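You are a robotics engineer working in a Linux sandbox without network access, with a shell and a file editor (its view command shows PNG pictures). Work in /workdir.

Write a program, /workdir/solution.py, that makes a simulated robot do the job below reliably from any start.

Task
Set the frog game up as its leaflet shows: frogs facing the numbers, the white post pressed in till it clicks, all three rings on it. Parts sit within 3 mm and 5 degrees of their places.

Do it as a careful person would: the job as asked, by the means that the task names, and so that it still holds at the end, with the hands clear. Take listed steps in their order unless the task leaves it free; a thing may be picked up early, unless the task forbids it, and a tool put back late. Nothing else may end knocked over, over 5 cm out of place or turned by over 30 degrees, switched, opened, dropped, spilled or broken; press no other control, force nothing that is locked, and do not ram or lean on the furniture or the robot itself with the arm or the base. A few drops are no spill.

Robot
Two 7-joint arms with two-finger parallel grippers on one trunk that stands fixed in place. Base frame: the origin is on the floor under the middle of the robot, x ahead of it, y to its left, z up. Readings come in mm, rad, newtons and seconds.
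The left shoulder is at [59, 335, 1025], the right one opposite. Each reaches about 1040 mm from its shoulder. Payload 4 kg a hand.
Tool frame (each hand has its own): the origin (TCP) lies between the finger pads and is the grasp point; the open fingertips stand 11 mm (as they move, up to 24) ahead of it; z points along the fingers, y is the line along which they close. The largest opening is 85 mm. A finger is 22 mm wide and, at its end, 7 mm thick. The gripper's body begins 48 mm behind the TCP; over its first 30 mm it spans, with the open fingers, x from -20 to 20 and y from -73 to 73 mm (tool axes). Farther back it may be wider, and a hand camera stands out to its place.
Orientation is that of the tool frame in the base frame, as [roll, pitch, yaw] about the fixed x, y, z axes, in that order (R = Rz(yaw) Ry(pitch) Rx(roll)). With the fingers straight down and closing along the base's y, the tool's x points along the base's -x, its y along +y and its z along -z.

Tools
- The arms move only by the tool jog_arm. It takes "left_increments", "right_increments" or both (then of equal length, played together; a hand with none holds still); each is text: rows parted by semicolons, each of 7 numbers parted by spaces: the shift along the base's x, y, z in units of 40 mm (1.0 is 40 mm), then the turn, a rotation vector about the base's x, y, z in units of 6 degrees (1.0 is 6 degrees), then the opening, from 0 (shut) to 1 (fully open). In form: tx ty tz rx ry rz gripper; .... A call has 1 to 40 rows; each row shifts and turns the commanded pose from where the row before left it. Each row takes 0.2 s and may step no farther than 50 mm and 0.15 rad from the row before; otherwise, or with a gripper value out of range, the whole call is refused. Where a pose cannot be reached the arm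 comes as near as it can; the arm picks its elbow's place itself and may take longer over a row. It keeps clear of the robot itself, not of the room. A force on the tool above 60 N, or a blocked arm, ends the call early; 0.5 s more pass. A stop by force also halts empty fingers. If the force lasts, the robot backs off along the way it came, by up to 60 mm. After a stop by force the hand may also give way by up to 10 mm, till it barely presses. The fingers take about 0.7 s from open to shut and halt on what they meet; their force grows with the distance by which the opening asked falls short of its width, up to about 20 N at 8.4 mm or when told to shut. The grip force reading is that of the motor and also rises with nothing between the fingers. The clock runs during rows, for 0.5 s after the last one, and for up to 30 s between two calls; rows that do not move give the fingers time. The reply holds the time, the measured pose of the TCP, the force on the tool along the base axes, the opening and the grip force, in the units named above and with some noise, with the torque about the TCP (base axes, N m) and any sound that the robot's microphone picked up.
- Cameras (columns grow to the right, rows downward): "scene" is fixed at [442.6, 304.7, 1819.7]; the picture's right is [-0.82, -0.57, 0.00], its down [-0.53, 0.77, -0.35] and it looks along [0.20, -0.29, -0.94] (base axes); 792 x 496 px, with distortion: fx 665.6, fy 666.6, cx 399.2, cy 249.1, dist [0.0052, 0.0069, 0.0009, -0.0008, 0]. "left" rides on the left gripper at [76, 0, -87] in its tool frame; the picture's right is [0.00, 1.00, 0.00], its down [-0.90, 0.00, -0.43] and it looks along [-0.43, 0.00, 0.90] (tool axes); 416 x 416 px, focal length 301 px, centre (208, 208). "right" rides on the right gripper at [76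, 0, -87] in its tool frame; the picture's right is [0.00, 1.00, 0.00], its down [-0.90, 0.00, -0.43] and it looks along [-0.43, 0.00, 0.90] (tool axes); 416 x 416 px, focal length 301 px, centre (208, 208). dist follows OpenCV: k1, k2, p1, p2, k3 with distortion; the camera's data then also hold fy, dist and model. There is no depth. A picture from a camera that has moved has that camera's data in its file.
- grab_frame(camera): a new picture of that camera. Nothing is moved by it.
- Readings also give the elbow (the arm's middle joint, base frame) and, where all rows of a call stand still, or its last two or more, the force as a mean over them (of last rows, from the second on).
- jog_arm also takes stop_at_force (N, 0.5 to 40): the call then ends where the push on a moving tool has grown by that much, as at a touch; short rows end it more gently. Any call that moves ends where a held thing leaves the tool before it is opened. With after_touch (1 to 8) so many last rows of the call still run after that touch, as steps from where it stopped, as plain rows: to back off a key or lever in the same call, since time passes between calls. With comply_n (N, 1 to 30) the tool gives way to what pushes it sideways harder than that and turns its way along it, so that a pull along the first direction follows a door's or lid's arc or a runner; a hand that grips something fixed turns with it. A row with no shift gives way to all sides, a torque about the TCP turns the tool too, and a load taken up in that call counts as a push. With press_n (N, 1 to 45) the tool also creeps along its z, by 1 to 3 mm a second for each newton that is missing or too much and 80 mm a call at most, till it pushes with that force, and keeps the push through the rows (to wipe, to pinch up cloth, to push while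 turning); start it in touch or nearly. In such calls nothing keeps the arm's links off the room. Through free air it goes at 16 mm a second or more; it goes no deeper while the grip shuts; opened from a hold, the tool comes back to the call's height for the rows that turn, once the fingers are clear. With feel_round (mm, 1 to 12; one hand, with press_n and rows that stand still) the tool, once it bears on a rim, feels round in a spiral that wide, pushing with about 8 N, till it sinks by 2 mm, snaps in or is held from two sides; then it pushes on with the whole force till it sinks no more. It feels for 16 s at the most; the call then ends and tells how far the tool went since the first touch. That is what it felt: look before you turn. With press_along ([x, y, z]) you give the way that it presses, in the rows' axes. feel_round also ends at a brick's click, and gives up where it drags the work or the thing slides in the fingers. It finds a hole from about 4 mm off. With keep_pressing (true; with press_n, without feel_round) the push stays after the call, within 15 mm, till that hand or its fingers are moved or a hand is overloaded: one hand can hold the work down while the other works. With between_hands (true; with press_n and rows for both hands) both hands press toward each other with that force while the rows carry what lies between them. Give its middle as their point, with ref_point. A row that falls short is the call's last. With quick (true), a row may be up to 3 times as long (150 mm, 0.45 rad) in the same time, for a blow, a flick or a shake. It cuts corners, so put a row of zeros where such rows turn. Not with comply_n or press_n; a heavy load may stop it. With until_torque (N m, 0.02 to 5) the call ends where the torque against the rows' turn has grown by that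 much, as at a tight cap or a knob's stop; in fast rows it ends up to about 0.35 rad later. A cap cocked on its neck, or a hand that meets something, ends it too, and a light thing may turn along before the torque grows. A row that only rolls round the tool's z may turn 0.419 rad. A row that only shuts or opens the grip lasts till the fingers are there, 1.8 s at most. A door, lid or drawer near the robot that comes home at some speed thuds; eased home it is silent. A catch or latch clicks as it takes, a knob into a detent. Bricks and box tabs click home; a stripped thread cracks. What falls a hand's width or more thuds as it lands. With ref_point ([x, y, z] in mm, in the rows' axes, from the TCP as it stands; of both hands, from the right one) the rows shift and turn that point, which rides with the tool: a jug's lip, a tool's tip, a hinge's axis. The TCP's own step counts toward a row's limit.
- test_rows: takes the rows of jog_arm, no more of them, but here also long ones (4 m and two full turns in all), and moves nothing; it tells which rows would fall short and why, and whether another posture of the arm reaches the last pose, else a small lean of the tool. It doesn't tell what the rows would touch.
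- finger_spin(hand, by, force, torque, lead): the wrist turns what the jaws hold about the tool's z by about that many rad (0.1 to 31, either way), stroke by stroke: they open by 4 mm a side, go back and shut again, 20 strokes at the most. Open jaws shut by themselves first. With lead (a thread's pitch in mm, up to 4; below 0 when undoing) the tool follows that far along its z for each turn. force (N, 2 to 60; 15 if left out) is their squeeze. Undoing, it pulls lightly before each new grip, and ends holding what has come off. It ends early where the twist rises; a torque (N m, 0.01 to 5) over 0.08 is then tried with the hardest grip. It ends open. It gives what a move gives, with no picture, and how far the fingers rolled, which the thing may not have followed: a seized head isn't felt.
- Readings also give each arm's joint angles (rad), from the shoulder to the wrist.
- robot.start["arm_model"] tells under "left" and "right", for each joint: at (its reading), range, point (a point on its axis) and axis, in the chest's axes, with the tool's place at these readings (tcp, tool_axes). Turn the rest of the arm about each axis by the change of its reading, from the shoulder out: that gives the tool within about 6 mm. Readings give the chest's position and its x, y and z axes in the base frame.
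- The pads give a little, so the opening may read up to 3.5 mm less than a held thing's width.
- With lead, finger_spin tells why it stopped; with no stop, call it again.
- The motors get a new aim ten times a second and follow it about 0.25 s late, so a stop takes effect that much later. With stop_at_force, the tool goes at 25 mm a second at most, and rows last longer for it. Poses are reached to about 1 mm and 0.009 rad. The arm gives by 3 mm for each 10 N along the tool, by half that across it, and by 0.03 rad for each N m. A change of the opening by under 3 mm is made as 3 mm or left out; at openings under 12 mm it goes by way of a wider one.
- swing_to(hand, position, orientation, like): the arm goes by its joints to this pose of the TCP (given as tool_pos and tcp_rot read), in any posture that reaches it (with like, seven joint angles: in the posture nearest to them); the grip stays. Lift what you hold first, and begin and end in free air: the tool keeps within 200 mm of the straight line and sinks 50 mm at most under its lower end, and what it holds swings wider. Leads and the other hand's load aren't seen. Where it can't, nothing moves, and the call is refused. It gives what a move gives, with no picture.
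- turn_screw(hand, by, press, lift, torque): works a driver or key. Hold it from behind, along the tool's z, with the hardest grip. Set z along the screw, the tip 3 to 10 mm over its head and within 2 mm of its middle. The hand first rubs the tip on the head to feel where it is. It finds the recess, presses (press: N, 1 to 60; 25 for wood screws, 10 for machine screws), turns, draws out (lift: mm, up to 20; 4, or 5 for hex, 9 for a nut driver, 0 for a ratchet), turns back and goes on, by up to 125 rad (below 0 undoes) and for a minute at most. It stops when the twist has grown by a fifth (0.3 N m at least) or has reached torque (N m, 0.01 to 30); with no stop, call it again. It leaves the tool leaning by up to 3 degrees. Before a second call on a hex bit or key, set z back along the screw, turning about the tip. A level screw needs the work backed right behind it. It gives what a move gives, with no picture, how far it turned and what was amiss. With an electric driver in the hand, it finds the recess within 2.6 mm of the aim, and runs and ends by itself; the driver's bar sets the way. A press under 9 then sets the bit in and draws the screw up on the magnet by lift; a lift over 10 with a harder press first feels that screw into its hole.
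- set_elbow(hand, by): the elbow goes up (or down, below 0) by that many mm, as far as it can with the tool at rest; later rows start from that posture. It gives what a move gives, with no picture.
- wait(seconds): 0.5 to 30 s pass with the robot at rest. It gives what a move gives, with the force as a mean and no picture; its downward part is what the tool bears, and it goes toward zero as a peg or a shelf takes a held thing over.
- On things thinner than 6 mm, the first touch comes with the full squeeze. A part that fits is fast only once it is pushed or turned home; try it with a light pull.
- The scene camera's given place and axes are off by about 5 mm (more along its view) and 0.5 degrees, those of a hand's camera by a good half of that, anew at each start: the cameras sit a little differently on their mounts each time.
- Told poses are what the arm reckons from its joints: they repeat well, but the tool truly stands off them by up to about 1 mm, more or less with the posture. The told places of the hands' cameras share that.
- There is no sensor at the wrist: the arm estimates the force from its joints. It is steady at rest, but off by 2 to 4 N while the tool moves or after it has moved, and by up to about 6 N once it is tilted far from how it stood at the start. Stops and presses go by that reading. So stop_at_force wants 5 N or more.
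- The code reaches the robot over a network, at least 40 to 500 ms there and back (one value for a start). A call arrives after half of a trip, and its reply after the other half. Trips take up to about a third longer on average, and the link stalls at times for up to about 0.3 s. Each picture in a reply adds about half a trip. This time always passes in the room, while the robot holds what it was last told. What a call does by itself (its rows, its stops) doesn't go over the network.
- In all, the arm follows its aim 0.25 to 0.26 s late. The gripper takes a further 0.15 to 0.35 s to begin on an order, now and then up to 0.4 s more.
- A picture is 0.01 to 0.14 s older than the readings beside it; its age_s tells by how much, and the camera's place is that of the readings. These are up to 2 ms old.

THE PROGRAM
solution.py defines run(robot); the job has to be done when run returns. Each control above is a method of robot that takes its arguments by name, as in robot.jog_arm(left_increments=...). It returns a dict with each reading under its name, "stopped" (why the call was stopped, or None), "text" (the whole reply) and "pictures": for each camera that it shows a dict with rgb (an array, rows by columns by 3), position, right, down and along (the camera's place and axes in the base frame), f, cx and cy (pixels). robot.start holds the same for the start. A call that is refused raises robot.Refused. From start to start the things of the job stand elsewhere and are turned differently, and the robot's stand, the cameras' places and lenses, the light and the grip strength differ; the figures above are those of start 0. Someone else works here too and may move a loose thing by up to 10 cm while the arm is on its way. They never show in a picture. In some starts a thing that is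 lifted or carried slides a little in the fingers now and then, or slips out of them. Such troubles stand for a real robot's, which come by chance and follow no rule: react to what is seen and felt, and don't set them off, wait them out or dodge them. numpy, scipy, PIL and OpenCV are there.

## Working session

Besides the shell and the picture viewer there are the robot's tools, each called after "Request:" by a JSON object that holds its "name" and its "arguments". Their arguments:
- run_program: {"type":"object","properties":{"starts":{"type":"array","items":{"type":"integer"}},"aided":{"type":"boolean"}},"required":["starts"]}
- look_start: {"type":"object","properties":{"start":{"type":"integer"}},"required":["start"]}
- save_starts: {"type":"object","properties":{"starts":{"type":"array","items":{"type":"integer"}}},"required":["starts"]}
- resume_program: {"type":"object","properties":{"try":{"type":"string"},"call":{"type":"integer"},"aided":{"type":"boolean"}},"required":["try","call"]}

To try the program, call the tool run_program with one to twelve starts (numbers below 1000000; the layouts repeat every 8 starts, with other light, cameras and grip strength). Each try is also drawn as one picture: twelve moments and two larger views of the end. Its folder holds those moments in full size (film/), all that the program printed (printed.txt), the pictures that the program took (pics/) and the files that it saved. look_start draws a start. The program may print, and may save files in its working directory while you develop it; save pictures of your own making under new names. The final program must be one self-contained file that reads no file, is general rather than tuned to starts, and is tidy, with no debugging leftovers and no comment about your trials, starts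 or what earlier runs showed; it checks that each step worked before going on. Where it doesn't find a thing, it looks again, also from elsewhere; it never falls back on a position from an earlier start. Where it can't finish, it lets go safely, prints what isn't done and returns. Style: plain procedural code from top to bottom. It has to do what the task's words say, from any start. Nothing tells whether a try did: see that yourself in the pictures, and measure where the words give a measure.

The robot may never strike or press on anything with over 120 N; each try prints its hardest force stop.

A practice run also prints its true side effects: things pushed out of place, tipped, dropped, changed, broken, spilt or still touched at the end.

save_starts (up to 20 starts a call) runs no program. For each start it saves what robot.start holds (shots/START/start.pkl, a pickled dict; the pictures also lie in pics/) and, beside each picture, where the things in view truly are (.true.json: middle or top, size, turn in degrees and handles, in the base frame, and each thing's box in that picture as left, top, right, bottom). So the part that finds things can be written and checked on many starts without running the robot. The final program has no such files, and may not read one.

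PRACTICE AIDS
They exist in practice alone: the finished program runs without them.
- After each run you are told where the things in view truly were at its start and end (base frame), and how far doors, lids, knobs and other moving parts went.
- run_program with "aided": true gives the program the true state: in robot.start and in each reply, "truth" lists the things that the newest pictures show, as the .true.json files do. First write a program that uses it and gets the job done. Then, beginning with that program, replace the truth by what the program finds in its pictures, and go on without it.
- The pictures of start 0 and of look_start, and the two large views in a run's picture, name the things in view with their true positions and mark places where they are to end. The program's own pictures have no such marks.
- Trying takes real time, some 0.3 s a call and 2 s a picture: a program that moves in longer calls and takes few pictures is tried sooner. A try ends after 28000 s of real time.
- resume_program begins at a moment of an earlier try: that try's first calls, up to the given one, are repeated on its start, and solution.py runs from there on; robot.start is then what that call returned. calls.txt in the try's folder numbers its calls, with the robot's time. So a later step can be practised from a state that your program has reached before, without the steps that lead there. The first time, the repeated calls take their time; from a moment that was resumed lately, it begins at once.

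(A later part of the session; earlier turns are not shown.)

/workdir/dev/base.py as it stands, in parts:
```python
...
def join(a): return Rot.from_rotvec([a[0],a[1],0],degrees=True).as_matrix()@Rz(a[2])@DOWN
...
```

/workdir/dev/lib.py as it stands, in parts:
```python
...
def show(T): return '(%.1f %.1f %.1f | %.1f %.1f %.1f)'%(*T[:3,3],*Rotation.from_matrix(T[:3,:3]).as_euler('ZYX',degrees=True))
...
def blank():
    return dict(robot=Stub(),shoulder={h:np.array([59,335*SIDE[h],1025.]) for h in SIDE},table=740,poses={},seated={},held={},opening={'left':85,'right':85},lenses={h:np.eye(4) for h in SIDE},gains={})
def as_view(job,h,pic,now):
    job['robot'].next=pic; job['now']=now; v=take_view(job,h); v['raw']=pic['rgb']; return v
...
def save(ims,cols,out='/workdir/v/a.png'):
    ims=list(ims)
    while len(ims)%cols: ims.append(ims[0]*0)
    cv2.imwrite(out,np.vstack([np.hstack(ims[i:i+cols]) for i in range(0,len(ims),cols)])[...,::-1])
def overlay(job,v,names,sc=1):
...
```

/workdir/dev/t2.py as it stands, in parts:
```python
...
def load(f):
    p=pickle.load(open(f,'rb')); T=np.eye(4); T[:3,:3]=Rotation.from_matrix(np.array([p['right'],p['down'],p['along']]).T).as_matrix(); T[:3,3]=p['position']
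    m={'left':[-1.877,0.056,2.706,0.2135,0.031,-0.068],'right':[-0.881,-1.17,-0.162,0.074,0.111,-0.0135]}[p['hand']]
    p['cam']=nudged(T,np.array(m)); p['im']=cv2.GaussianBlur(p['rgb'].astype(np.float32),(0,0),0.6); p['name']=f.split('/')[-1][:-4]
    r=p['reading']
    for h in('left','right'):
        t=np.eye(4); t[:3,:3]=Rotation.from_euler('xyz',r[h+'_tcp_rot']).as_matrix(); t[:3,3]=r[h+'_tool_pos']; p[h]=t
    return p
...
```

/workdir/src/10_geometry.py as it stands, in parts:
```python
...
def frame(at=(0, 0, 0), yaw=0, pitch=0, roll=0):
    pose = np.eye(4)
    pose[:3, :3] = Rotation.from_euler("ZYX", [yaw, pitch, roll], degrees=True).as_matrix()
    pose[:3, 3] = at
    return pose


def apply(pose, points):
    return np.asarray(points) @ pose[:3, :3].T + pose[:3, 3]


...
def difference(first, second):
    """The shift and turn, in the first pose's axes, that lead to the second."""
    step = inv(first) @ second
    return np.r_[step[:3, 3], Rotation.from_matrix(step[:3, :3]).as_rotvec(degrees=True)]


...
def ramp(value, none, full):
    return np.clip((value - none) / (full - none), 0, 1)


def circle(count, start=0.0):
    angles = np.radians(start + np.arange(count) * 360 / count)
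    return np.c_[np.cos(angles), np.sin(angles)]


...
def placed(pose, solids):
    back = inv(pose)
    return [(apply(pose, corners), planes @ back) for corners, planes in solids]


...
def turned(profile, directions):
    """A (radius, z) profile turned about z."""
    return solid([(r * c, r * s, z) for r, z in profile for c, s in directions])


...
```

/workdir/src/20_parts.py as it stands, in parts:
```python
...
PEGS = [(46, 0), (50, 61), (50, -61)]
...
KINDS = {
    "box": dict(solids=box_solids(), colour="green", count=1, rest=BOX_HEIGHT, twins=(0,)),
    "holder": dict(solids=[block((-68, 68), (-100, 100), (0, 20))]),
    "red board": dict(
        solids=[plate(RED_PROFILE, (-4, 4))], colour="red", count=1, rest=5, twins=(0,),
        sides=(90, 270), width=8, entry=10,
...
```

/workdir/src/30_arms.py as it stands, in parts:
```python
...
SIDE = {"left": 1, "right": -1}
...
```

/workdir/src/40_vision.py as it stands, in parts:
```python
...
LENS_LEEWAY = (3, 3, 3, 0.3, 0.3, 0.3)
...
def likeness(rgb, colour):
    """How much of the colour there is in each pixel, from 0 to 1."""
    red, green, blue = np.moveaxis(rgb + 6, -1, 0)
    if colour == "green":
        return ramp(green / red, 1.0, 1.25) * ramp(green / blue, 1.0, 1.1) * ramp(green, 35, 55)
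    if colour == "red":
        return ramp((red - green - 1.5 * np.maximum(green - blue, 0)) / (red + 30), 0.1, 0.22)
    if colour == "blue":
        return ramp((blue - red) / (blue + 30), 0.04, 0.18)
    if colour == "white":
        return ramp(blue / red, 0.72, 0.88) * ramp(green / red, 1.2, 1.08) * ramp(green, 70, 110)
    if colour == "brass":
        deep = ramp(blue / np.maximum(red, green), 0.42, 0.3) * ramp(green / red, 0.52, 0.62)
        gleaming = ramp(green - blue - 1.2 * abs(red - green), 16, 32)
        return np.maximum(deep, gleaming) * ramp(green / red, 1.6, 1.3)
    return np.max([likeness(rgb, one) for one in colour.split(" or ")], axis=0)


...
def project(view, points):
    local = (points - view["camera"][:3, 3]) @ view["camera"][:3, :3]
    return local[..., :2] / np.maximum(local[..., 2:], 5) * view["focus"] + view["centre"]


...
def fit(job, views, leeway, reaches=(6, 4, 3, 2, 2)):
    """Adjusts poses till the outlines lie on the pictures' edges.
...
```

View /workdir/v/a.png

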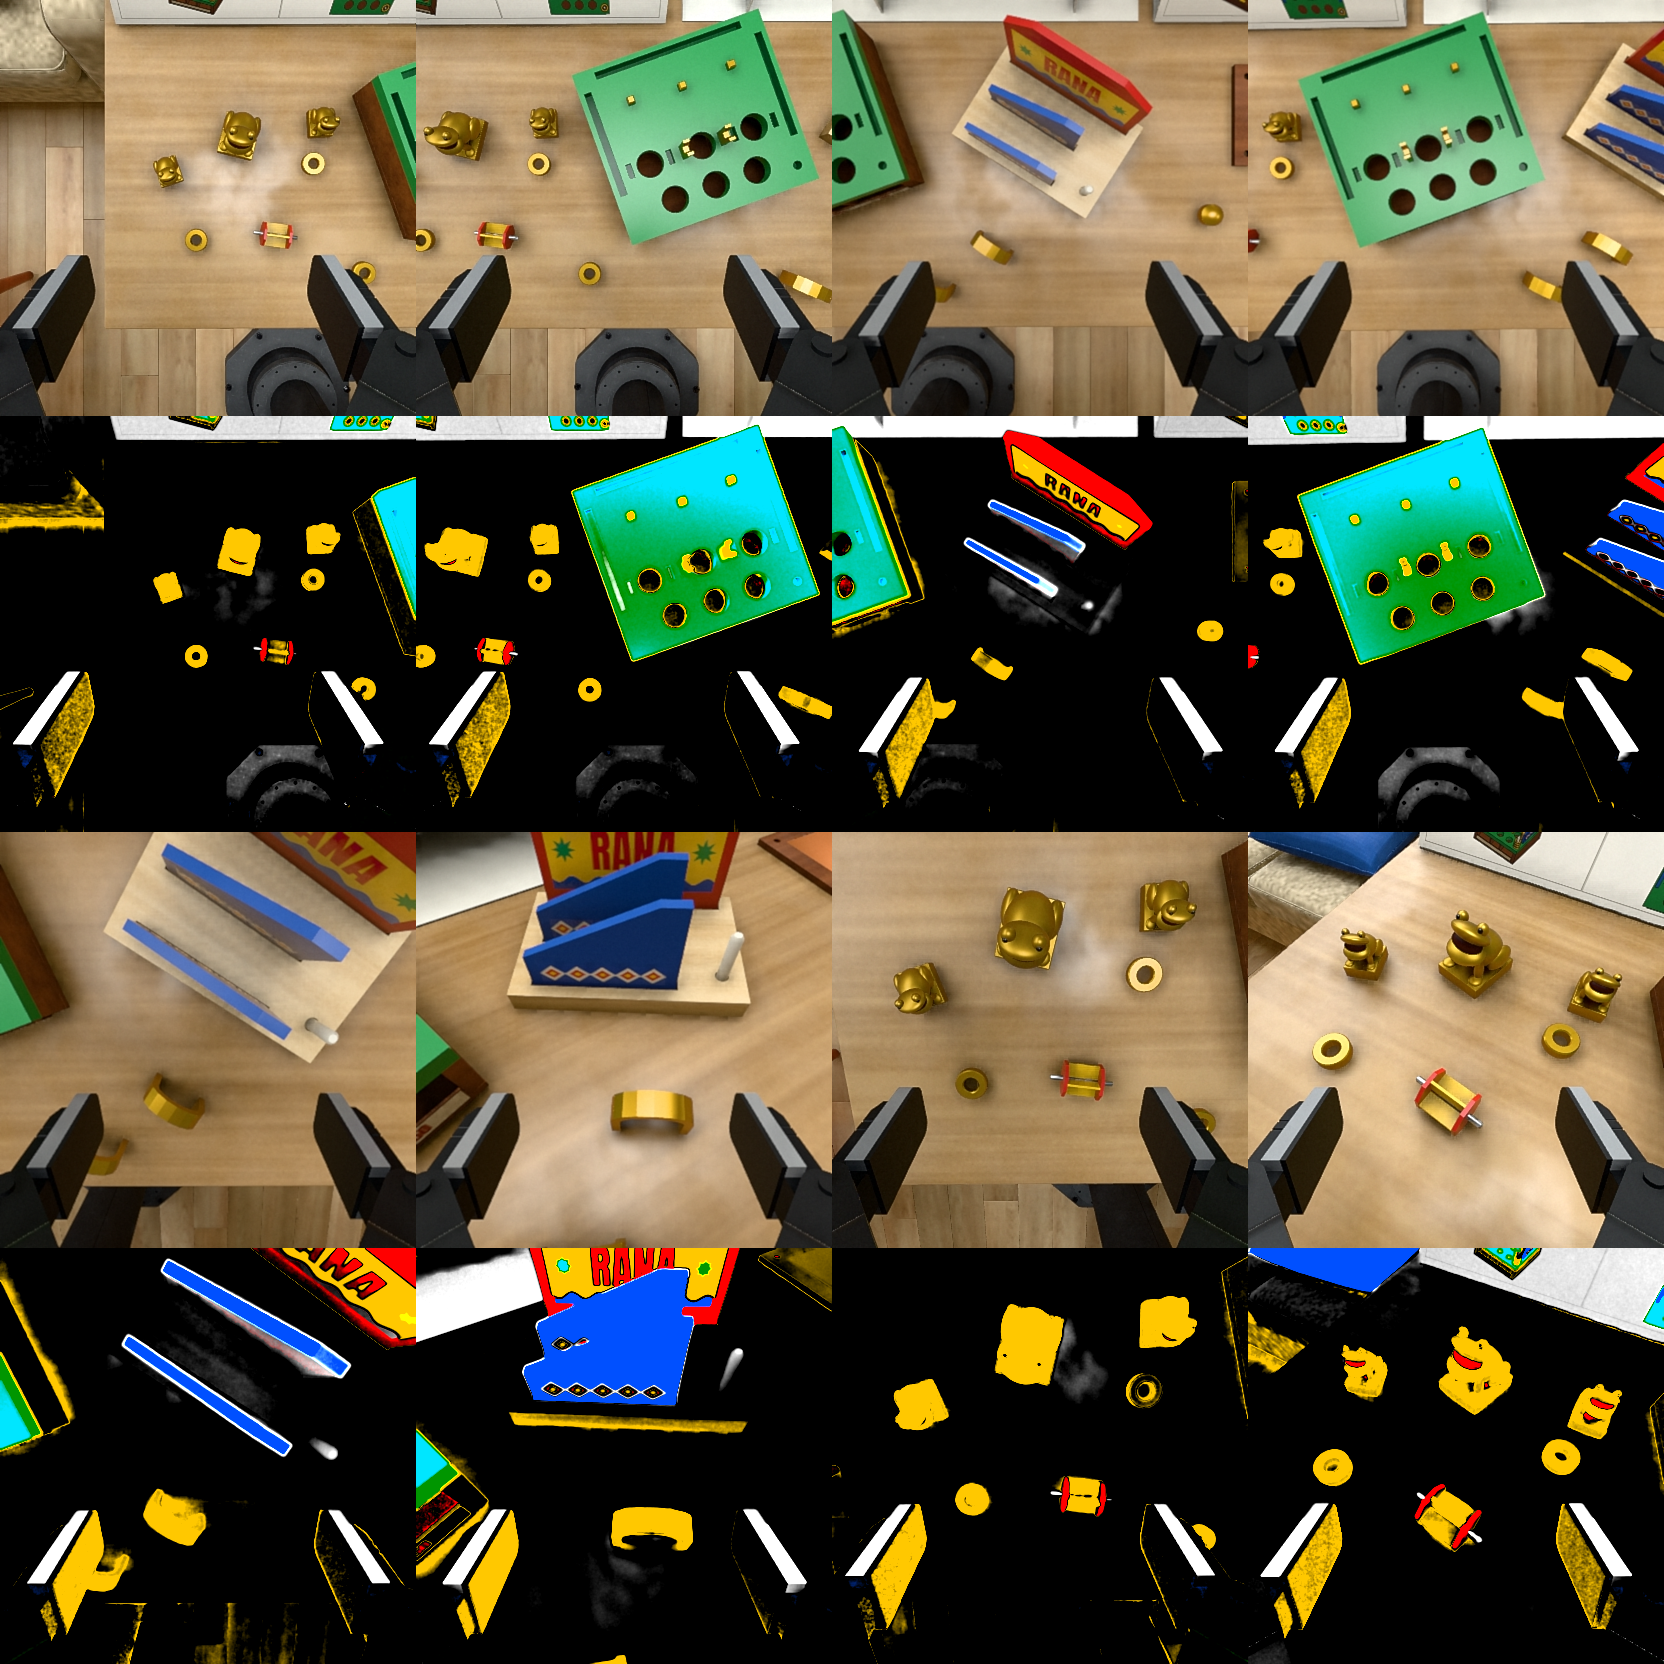

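```bash
cd /workdir && python3 - <<'E'
import re
s=open('src/40_vision.py').read()
s=s.replace('return ramp((blue - red) / (blue + 30), 0.04, 0.18)','return ramp((blue - red) / (blue + 30), 0.04, 0.18) * ramp(blue / green, 1.0, 1.15)')
open('src/40_vision.py','w').write(s)
E
python3 - <<'E'
import pickle
d=pickle.load(open('/workdir/runs/005_start0/boxL0.pkl','rb')); print(d.keys()); print({k:v for k,v in d.items() if k!='rgb'})
d=pickle.load(open('/workdir/runs/007_start0/blue_held.pkl','rb')); print({k:v for k,v in d.items() if k!='rgb'})
E
ls runs/007_start0; cat dev/e5.py
```

```text
dict_keys(['position', 'right', 'down', 'along', 'f', 'cx', 'cy', 'age_s', 'rgb', 'reading', 'truth', 'hand'])
{'position': array([ 647.7,   -9.4, 1077. ]), 'right': array([-0.0042, -1.    ,  0.0014]), 'down': array([-0.9665,  0.0036, -0.2569]), 'along': array([ 0.2569, -0.0024, -0.9665]), 'f': 301.1, 'cx': 208.0, 'cy': 208.0, 'age_s': 0.024, 'reading': {'stopped': None, 'text': "t: 12.4\nleft_tool_pos: [645.9, -9.9, 961.4]\nleft_tcp_rot: [3.14, -0.705, -0.005]\nleft_ft_force: [2.3, 1.0, -1.6]\nleft_wrist_torque: [-0.12, 0.04, -0.14]\nleft_gripper_width: 85.2\nleft_grasp_force: 0.0\nleft_joint angles: [1.061, 0.674, 0.576, 1.522, 0.175, 0.464, -0.822]\nleft_elbow: [194.8, 101.9, 1352.1]\nright_tool_pos: [420.1, -380.6, 1050.6]\nright_tcp_rot: [3.141, -0.171, 0.525]\nright_ft_force: [-0.2, 0.7, -0.2]\nright_wrist_torque: [0.03, -0.02, -0.15]\nright_gripper_width: 85.2\nright_grasp_force: 0.0\nright_joint angles: [-0.379, 0.058, -0.143, 1.801, -0.12, 1.162, 0.803]\nright_elbow: [80.1, -344.2, 1444.8]\nleft joints allow a turn about the tool's z of: [4.538, -3.142]\nchest position: [0.0, 0.0, 1024.6]\nchest axes: [[1.0, 0.0, 0.0], [0.0, 1.0, 0.0], [0.0, 0.0, 1.0]]", 't': 12.4, 'left_tool_pos':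 [645.9, -9.9, 961.4], 'left_tcp_rot': [3.14, -0.705, -0.005], 'left_ft_force': [2.3, 1.0, -1.6], 'left_wrist_torque': [-0.12, 0.04, -0.14], 'left_gripper_width': 85.2, 'left_grasp_force': 0.0, 'left_joint angles': [1.061, 0.674, 0.576, 1.522, 0.175, 0.464, -0.822], 'left_elbow': [194.8, 101.9, 1352.1], 'right_tool_pos': [420.1, -380.6, 1050.6], 'right_tcp_rot': [3.141, -0.171, 0.525], 'right_ft_force': [-0.2, 0.7, -0.2], 'right_wrist_torque': [0.03, -0.02, -0.15], 'right_gripper_width': 85.2, 'right_grasp_force': 0.0, 'right_joint angles': [-0.379, 0.058, -0.143, 1.801, -0.12, 1.162, 0.803], 'right_elbow': [80.1, -344.2, 1444.8], "left joints allow a turn about the tool's z of": [4.538, -3.142], 'chest position': [0.0, 0.0, 1024.6], 'chest axes': [[1.0, 0.0, 0.0], [0.0, 1.0, 0.0], [0.0, 0.0, 1.0]], 'truth': [{'name': 'frog game box', 'centre': [739.0, -10.0, 786.0], 'size': [220.0, 202.0, 92.0], 'yaw': -85.0, 'tilt': 0, 'foot_top_z': [740.0, 832.0]}, {'name': 'red back board', 'centre': [719.0, -281.0, 804.0], 'size': [170.0, 8.0, 118.0], 'yaw': -86.0, 'tilt': 0, 'foot_top_z': [745.0, 863.0]}, {'name': 'blue side board', 'centre': [666.0, -265.0, 791.0], 'size': [120.0, 8.0, 92.0], 'yaw': -86.0, 'tilt': 0, 'foot_top_z': [745.0, 837.0]}, {'name': 'brass bridge', 'centre': [539.0, -161.0, 761.0], 'size': [53.0, 16.0, 42.0], 'yaw': -116.0, 'tilt': 0, 'foot_top_z': [740.0, 783.0]}, {'name': 'blue side board', 'centre': [614.0, -269.0, 791.0], 'size': [120.0, 8.0, 92.0], 'yaw': -86.0, 'tilt': 0, 'foot_top_z': [745.0, 837.0]}, {'name': 'brass bridge', 'centre': [673.0, -435.0, 761.0], 'size': [53.0, 16.0, 42.0], 'yaw': -55.0, 'tilt': 0, 'foot_top_z': [740.0, 783.0]}, {'name': 'big brass frog', 'centre': [755.0, 268.0, 772.0], 'size': [47.0, 57.0, 64.0], 'yaw': -59.0, 'tilt':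 0, 'foot_top_z': [740.0, 804.0]}, {'name': 'small brass frog', 'centre': [746.0, 349.0, 763.0], 'size': [31.0, 37.0, 46.0], 'yaw': -65.0, 'tilt': 0, 'foot_top_z': [740.0, 786.0]}, {'name': 'small brass frog', 'centre': [744.0, 158.0, 763.0], 'size': [31.0, 37.0, 46.0], 'yaw': -100.0, 'tilt': 0, 'foot_top_z': [740.0, 786.0]}, {'name': 'paddle spinner', 'centre': [553.0, 141.0, 755.0], 'size': [56.0, 30.0, 30.0], 'yaw': -110.0, 'tilt': 0, 'foot_top_z': [740.0, 770.0]}, {'name': 'throwing ring', 'centre': [686.0, 356.0, 744.0], 'size': [29.0, 28.0, 9.0], 'yaw': -78.0, 'tilt': 0, 'foot_top_z': [740.0, 749.0]}, {'name': 'throwing ring', 'centre': [659.0, 258.0, 744.0], 'size': [29.0, 28.0, 9.0], 'yaw': -94.0, 'tilt': 0, 'foot_top_z': [740.0, 749.0]}, {'name': 'throwing ring', 'centre': [589.0, 54.0, 744.0], 'size': [29.0, 28.0, 9.0], 'yaw': -71.0, 'tilt': 0, 'foot_top_z': [740.0, 749.0]}, {'name': 'white ring post', 'centre': [633.0, -367.0, 775.0], 'size': [10.0, 10.0, 57.0], 'yaw': -86.0, 'tilt': 0, 'foot_top_z': [747.0, 804.0]}, {'name': 'board holder', 'centre': [667.0, -285.0, 750.0], 'size': [200.0, 136.0, 20.0], 'yaw': -86.0, 'tilt': 0, 'foot_top_z': [740.0, 760.0]}, {'name': 'brass roof knob', 'centre': [640.0, -540.0, 752.0], 'size': [28.0, 28.0, 24.0], 'yaw': -90.0, 'tilt': 0, 'foot_top_z': [740.0, 764.0]}]}, 'truth': [{'name': 'frog game box', 'centre': [739.0, -10.0, 786.0], 'size': [220.0, 202.0, 92.0], 'yaw': -85.0, 'tilt': 0, 'foot_top_z': [740.0, 832.0]}, {'name': 'red back board', 'centre': [719.0, -281.0, 804.0], 'size': [170.0, 8.0, 118.0], 'yaw': -86.0, 'tilt': 0, 'foot_top_z': [745.0, 863.0]}, {'name': 'blue side board', 'centre': [666.0, -265.0, 791.0], 'size': [120.0, 8.0, 92.0], 'yaw': -86.0, 'tilt': 0, 'foot_top_z': [745.0, 837.0]}, {'name': 'brass bridge',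 'centre': [539.0, -161.0, 761.0], 'size': [53.0, 16.0, 42.0], 'yaw': -116.0, 'tilt': 0, 'foot_top_z': [740.0, 783.0]}, {'name': 'blue side board', 'centre': [614.0, -269.0, 791.0], 'size': [120.0, 8.0, 92.0], 'yaw': -86.0, 'tilt': 0, 'foot_top_z': [745.0, 837.0]}, {'name': 'brass bridge', 'centre': [673.0, -435.0, 761.0], 'size': [53.0, 16.0, 42.0], 'yaw': -55.0, 'tilt': 0, 'foot_top_z': [740.0, 783.0]}, {'name': 'big brass frog', 'centre': [755.0, 268.0, 772.0], 'size': [47.0, 57.0, 64.0], 'yaw': -59.0, 'tilt': 0, 'foot_top_z': [740.0, 804.0]}, {'name': 'small brass frog', 'centre': [746.0, 349.0, 763.0], 'size': [31.0, 37.0, 46.0], 'yaw': -65.0, 'tilt': 0, 'foot_top_z': [740.0, 786.0]}, {'name': 'small brass frog', 'centre': [744.0, 158.0, 763.0], 'size': [31.0, 37.0, 46.0], 'yaw': -100.0, 'tilt': 0, 'foot_top_z': [740.0, 786.0]}, {'name': 'paddle spinner', 'centre': [553.0, 141.0, 755.0], 'size': [56.0, 30.0, 30.0], 'yaw': -110.0, 'tilt': 0, 'foot_top_z': [740.0, 770.0]}, {'name': 'throwing ring', 'centre': [686.0, 356.0, 744.0], 'size': [29.0, 28.0, 9.0], 'yaw': -78.0, 'tilt': 0, 'foot_top_z': [740.0, 749.0]}, {'name': 'throwing ring', 'centre': [659.0, 258.0, 744.0], 'size': [29.0, 28.0, 9.0], 'yaw': -94.0, 'tilt': 0, 'foot_top_z': [740.0, 749.0]}, {'name': 'throwing ring', 'centre': [589.0, 54.0, 744.0], 'size': [29.0, 28.0, 9.0], 'yaw': -71.0, 'tilt': 0, 'foot_top_z': [740.0, 749.0]}, {'name': 'white ring post', 'centre': [633.0, -367.0, 775.0], 'size': [10.0, 10.0, 57.0], 'yaw': -86.0, 'tilt': 0, 'foot_top_z': [747.0, 804.0]}, {'name': 'board holder', 'centre': [667.0, -285.0, 750.0], 'size': [200.0, 136.0, 20.0], 'yaw': -86.0, 'tilt': 0, 'foot_top_z': [740.0, 760.0]}, {'name': 'brass roof knob', 'centre': [640.0, -540.0, 752.0], 'size': [28.0, 28.0, 24.0], 'yaw':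 -90.0, 'tilt': 0, 'foot_top_z': [740.0, 764.0]}], 'hand': 'left'}
{'position': array([ 616.4, -301.6, 1030.5]), 'right': array([-9.975e-01, -7.060e-02, -7.000e-04]), 'down': array([-0.0706,  0.9975,  0.007 ]), 'along': array([ 2.e-04,  7.e-03, -1.e+00]), 'f': 301.1, 'cx': 208.0, 'cy': 208.0, 'age_s': 0.03, 'reading': {'stopped': None, 'text': 't: 156.4\nleft_tool_pos: [449.3, 330.2, 1000.0]\nleft_tcp_rot: [3.136, 0.004, 1.398]\nleft_ft_force: [1.3, 0.6, 0.1]\nleft_mean force: [1.32, 0.55, 0.0]\nleft_wrist_torque: [-0.1, 0.18, 0.09]\nleft_gripper_width: 85.2\nleft_grasp_force: 0.0\nleft_joint angles: [0.185, 0.236, 0.241, 1.747, -0.066, 1.162, -1.323]\nleft_elbow: [158.9, 317.1, 1433.9]\nright_tool_pos: [614.1, -268.4, 919.4]\nright_tcp_rot: [3.142, -0.438, -1.503]\nright_ft_force: [-1.3, 0.1, -2.3]\nright_mean force: [-1.27, 0.16, -2.36]\nright_wrist_torque: [-0.15, -0.22, -0.06]\nright_gripper_width: 8.0\nright_grasp_force: 19.9\nright_joint angles: [0.375, 0.763, 0.075, 1.23, 0.387, 1.285, -1.957]\nright_elbow: [333.1, -227.9, 1329.0]\nchest position: [0.0, 0.0, 1024.6]\nchest axes: [[1.0, 0.0, 0.0], [0.0, 1.0, 0.0], [0.0, 0.0, 1.0]]', 't': 156.4, 'left_tool_pos': [449.3, 330.2, 1000.0], 'left_tcp_rot': [3.136, 0.004, 1.398], 'left_ft_force': [1.3, 0.6, 0.1], 'left_mean force': [1.32, 0.55, 0.0], 'left_wrist_torque': [-0.1, 0.18, 0.09], 'left_gripper_width': 85.2, 'left_grasp_force': 0.0, 'left_joint angles': [0.185, 0.236, 0.241, 1.747, -0.066, 1.162, -1.323], 'left_elbow': [158.9, 317.1, 1433.9], 'right_tool_pos': [614.1, -268.4, 919.4], 'right_tcp_rot': [3.142, -0.438, -1.503], 'right_ft_force': [-1.3, 0.1, -2.3], 'right_mean force': [-1.27, 0.16, -2.36], 'right_wrist_torque': [-0.15, -0.22, -0.06], 'right_gripper_width': 8.0, 'right_grasp_force': 19.9, 'right_joint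 angles': [0.375, 0.763, 0.075, 1.23, 0.387, 1.285, -1.957], 'right_elbow': [333.1, -227.9, 1329.0], 'chest position': [0.0, 0.0, 1024.6], 'chest axes': [[1.0, 0.0, 0.0], [0.0, 1.0, 0.0], [0.0, 0.0, 1.0]]}, 'truth': None, 'hand': 'right'}
blue0.pkl
blue1.pkl
blue2.pkl
blue_held.pkl
bridge0.pkl
bridge1.pkl
bridge2.pkl
bridge_held.pkl
call0.pkl
call1.pkl
call2.pkl
calls.txt
calr0.pkl
calr1.pkl
calr2.pkl
film
film.png
holder0.pkl
holder1.pkl
holder2.pkl
holder3.pkl
holder4.pkl
pics
post0.pkl
post1.pkl
post_held.pkl
printed.txt
red0.pkl
red1.pkl
red2.pkl
red_held.pkl
ring0.pkl
ring_held.pkl
solution.py
spin0.pkl
spin_held.pkl
def jog(h,rows,**kw):
    r=S['last']=S['robot'].jog_arm(**{h+'_increments': text([[*(np.array(x[:3])/40),*(np.array(x[3:])/6)] for x in rows],S[h+'g'])},**kw); return r
def run(robot):
    S['robot']=robot; S['last']=robot.start
    h='right'
    move('left',[450,350,1000],axes(180,-10),quiet=True)
    for P,R in (([740,-10,900],axes(-175,-25)),([740,-60,920],axes(-100,-35))):
        P=np.array(P,float)
        move(h,P+[0,0,30],R,quiet=True); move(h,P,R,step=10,hold=2)
        for i in range(4): move(h,P,R,hold=2)
        o=pose(h)[0]
        for d in ([.3,0,0],[.3,0,0],[-.3,0,0],[-.3,0,0],[0,.3,0],[0,-.3,0],[0,0,-1],[0,0,-1],[0,0,-2],[0,0,0],[0,0,2]):
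            jog(h,[d+[0,0,0]]+[[0]*6]*2); q=pose(h)[0]; print('  step',d,np.round(q-o,1),S['last'][h+'_ft_force']); o=q
    # drag the box by the web between two front holes
    B=Rz(5.5); c=np.array([739.8,-9.9,804])
    R=B@axes(-180,-10); tip=c+B@[-68,-24,-8]; P=tip-R[:,2]*22
    move(h,P+[0,0,40],R,g=41/85,hold=3); move(h,P,R,step=4,hold=2); grip(h,0); weigh(h)
    rp=(c-pose(h)[0]).round(1).tolist()
    jog(h,[[-1.5,0,0,0,0,0]]*10); print(S['last'][h+'_ft_force'],S['last'][h+'_wrist_torque'],S['last'][h+'_gripper_width'])
    jog(h,[[-2.5,0,0,0,0,-1.75]]*20,ref_point=rp); print(S['last'][h+'_ft_force'],S['last'][h+'_wrist_torque'],S['last'][h+'_gripper_width'],S['last']['stopped'])
    grip(h,41/85); jog(h,[[0,0,10,0,0,0]]*6)
    look(h,'after',[680,-10,804],280,-180,-10)
```

```bash
cd /workdir && cat >> dev/lib.py <<'E'
def old_view(job,f,h=None):
    d=pickle.load(open(f,'rb')); return as_view(job,h or d['hand'],d,d['reading'])
def f6(v): return '['+' '.join('%.2f'%x for x in v)+']'
E
cat > dev/t.py <<'E'
exec(open('dev/lib.py').read())
for sel in ([0,1,2,3,4,5,6,8,9],[0,2,4],[1,3,5],[6,8,9,0]):
    job=blank(); job['poses']['box']=frame((742,-8,806),6.5)
    V=[old_view(job,f'runs/005_start0/box{h}{i}.pkl') for h in 'LR' for i in sel]
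    t=time.time()
    for _ in range(2): fit(job,V,{'box':(5,5,10,.02,.02,3),'left':LENS_LEEWAY,'right':LENS_LEEWAY},(8,6,4,3,2,2) if _==0 else (2,2))
    print(show(job['poses']['box']),[f6(difference(np.eye(4),job['lenses'][h])) for h in SIDE],time.time()-t)
    print(np.abs([difference(v['told']@job['lenses'][v['hand']],v['camera']) for v in V]).mean(0).round(2))
save([overlay(job,v,['box'],2) for v in V[:2]],2)
E
python3 dev/t.py
```

```text
(739.9 -9.9 803.8 | 5.5 0.0 0.0) ['[-1.87 -0.10 2.87 0.18 0.02 -0.07]', '[-0.96 -1.24 -0.02 0.07 0.13 -0.01]'] 1.9715547561645508
[0.13 0.11 0.15 0.01 0.01 0.01]
(739.5 -9.6 804.3 | 5.4 0.0 -0.0) ['[-1.96 0.40 2.37 0.20 0.02 -0.01]', '[-1.46 -0.79 -0.61 0.11 0.15 0.04]'] 0.5518844127655029
[0.04 0.05 0.04 0.01 0.   0.01]
(739.5 -9.9 805.0 | 5.4 0.0 0.0) ['[-1.61 0.10 1.67 0.21 0.03 0.00]', '[-1.36 -1.00 -1.29 0.10 0.16 0.05]'] 0.5647923946380615
[0.08 0.02 0.09 0.01 0.01 0.01]
(739.9 -9.8 803.7 | 5.5 0.0 0.0) ['[-1.99 -0.03 2.90 0.18 0.02 -0.07]', '[-0.83 -1.36 0.09 0.05 0.13 -0.01]'] 0.7840790748596191
[0.13 0.1  0.23 0.01 0.02 0.01]
```

View /workdir/v/a.png

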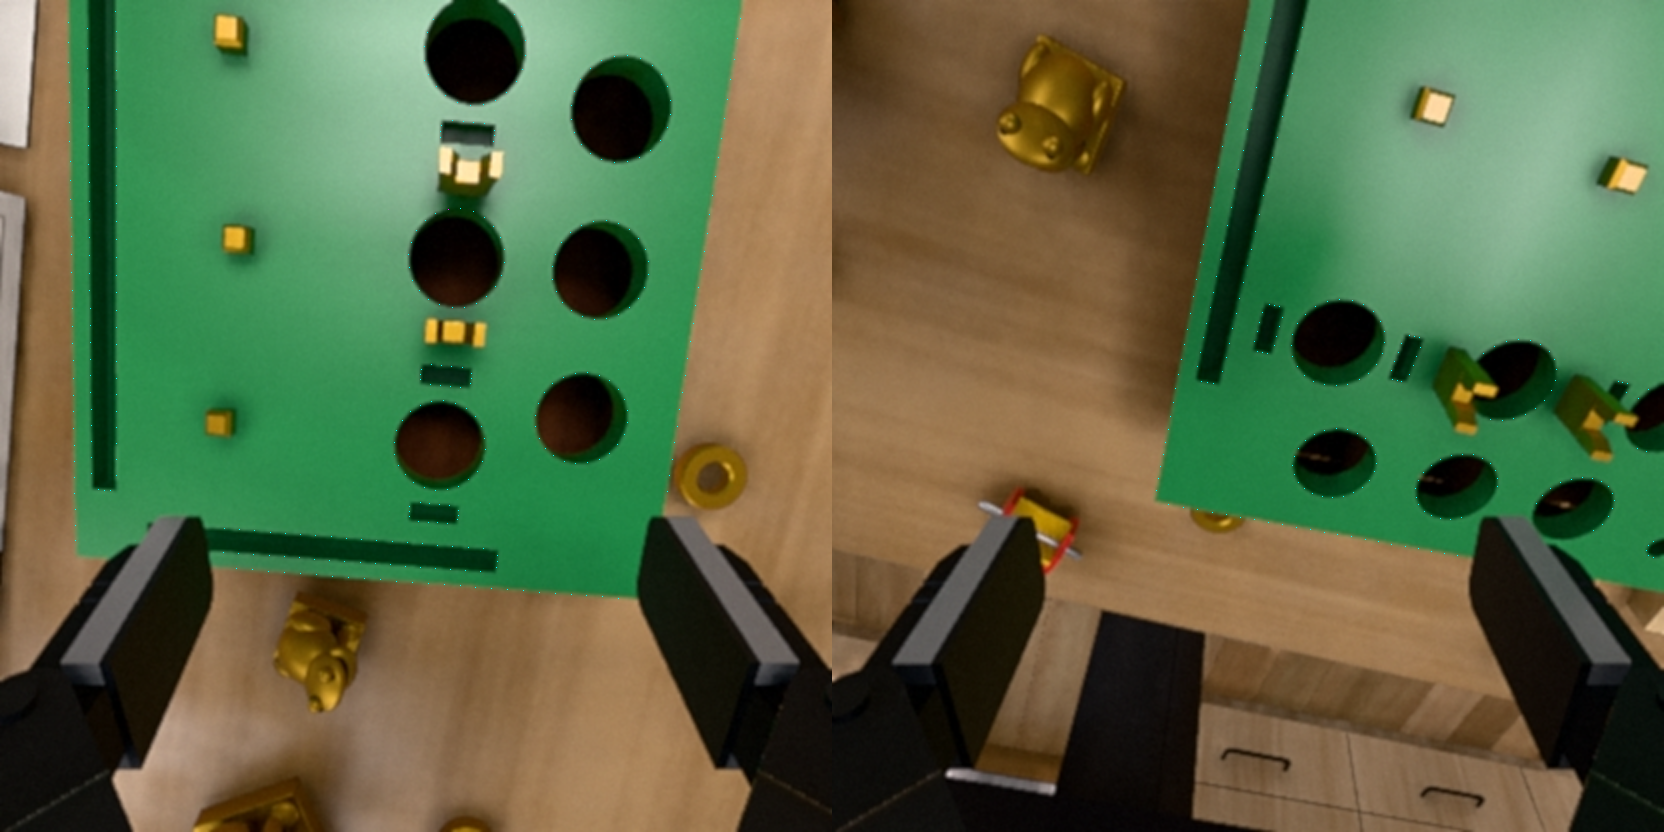

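```bash
cd /workdir && cat > dev/t.py <<'E'
exec(open('dev/lib.py').read())
job=blank(); job['poses']['box']=frame((740,-10,804),5.5)
V=[old_view(job,f'runs/005_start0/box{h}{i}.pkl') for h in 'LR' for i in [0,1,2,3,4,5,6,8,9]]
for _ in range(2): fit(job,V,{'box':(5,5,10,.02,.02,3),'left':LENS_LEEWAY,'right':LENS_LEEWAY},(8,6,4,3,2,2) if _==0 else (2,2))
B=job['poses'].pop('box')
sq=circle(4,45)*2**.5
KINDS['peg']=dict(solids=[turned([(4,0),(4,6.5),(3,8)],sq)],colour='brass')
for p in PEGS:
    job['poses']={'peg':B@frame((*p,0))}
    VV=[dict(v,told=v['camera']@inv(job['lenses'][v['hand']])) for v in V]
    fit(job,VV,{'peg':(3,3,.1,.02,.02,3)},(4,3,2,2))
    print(p,show(inv(B)@job['poses']['peg']))
ims=[]
for v in V[:9]:
    for P in (B@frame((50,-61,4)),B@frame((-22,23,16))):
        c=project(v,P[:3,3]); r=22*v['focus']/norm(P[:3,3]-v['camera'][:3,3])
        M=np.array([[130/r,0,130-c[0]*130/r],[0,130/r,130-c[1]*130/r]])
        im=cv2.warpAffine(v['raw'],M,(260,260),flags=cv2.INTER_CUBIC)
        pts=np.vstack([c for c,_ in placed(B,KINDS['box']['solids'][1:])]+[apply(B,[(-22,23,20.5-2.3)])])
        for q in project(v,pts)@M[:,:2].T+M[:,2]: cv2.circle(im,tuple(np.round(q).astype(int)),1,(255,0,255),-1)
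        ims.append(im)
save(ims,6)
E
python3 dev/t.py
```

```text
(46, 0) (45.8 0.1 -0.0 | 0.5 -0.0 -0.0)
(50, 61) (49.8 59.8 -0.0 | 1.0 -0.0 -0.0)
(50, -61) (49.9 -58.0 -0.0 | -1.0 -0.0 0.0)
```

View /workdir/v/a.png

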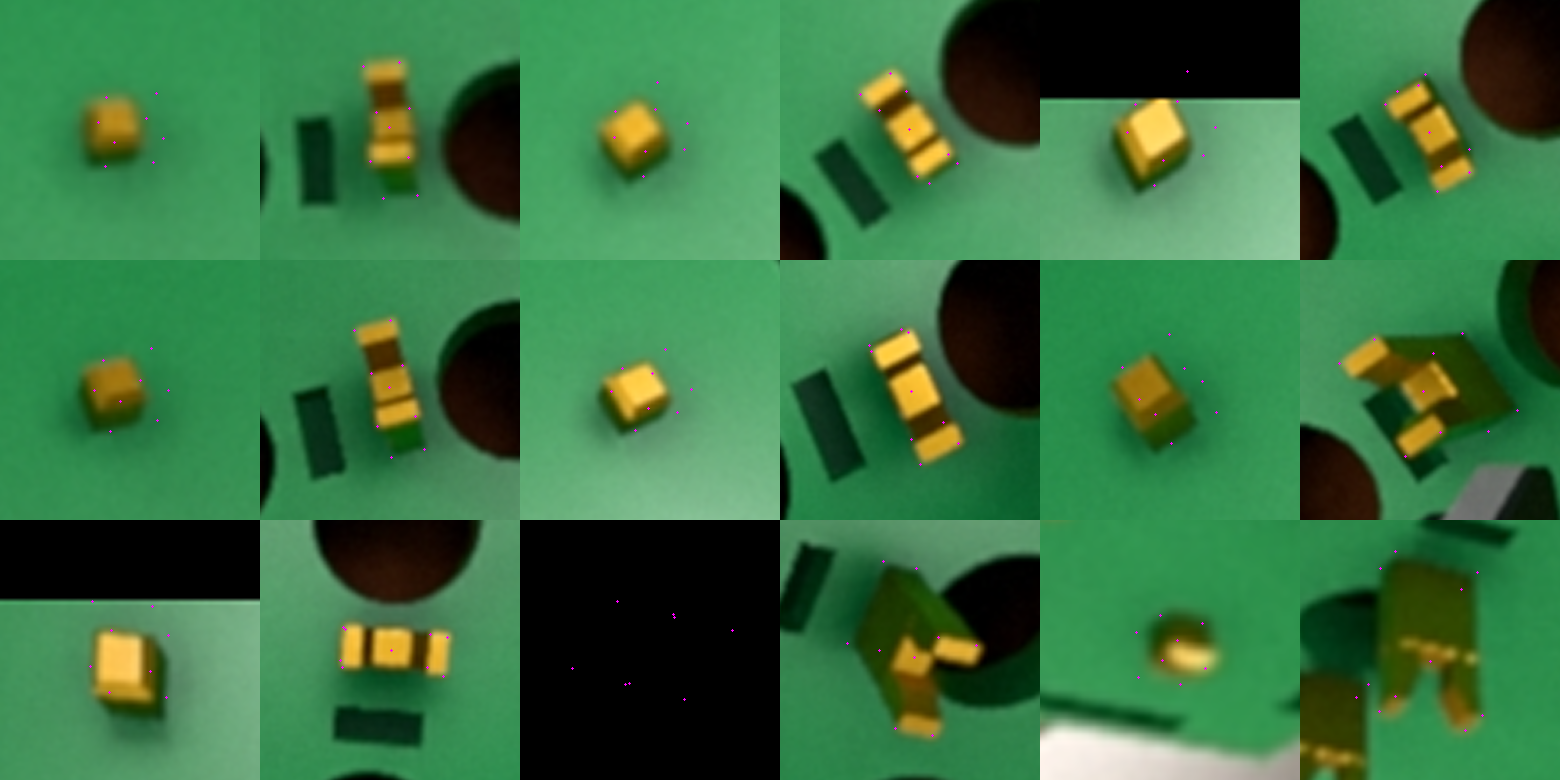

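```bash
cd /workdir && cat > dev/t.py <<'E'
exec(open('dev/lib.py').read())
job=blank(); job['poses']['box']=frame((740,-10,804),5.5)
V=[old_view(job,f'runs/005_start0/box{h}{i}.pkl') for h in 'LR' for i in [0,1,2,3,4,5,6,8,9]]
for _ in range(2): fit(job,V,{'box':(5,5,10,.02,.02,3),'left':LENS_LEEWAY,'right':LENS_LEEWAY},(8,6,4,3,2,2) if _==0 else (2,2))
B=job['poses'].pop('box')
sq=circle(4,45)*2**.5
KINDS['peg']=dict(solids=[turned([(4,0),(4,6.5),(3,8)],sq)],colour='brass')
F=[]
for p in [(46,0),(50,58),(50,61),(50,-58)]:
    job['poses']={'peg':B@frame((*p,0))}
    VV=[dict(v,told=v['camera']@inv(job['lenses'][v['hand']])) for v in V]
    for _ in range(3): fit(job,VV,{'peg':(3,3,.1,.02,.02,3)},(4,3,2,2))
    print(p,show(inv(B)@job['poses']['peg'])); F.append(job['poses']['peg'])
ims=[]
for P in (F[0],F[1],F[3]):
    for v in [V[i] for i in (0,1,3,5,12,15)]:
        c=project(v,P[:3,3]+(0,0,4)); r=14*v['focus']/norm(P[:3,3]-v['camera'][:3,3])
        M=np.array([[130/r,0,130-c[0]*130/r],[0,130/r,130-c[1]*130/r]])
        im=cv2.warpAffine(v['raw'],M,(260,260),flags=cv2.INTER_CUBIC)
        pts=placed(P,KINDS['peg']['solids'])[0][0]
        for q in project(v,pts)@M[:,:2].T+M[:,2]: cv2.circle(im,tuple(np.round(q).astype(int)),1,(255,0,255),-1)
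        ims.append(im)
save(ims,6)
E
python3 dev/t.py
```

```text
(46, 0) (45.9 0.0 -0.0 | 0.4 -0.0 -0.0)
(50, 58) (49.8 57.9 -0.1 | 0.3 -0.0 0.0)
(50, 61) (49.8 57.9 -0.0 | 0.2 -0.0 0.0)
(50, -58) (49.9 -58.0 -0.0 | -1.4 -0.0 0.0)
```

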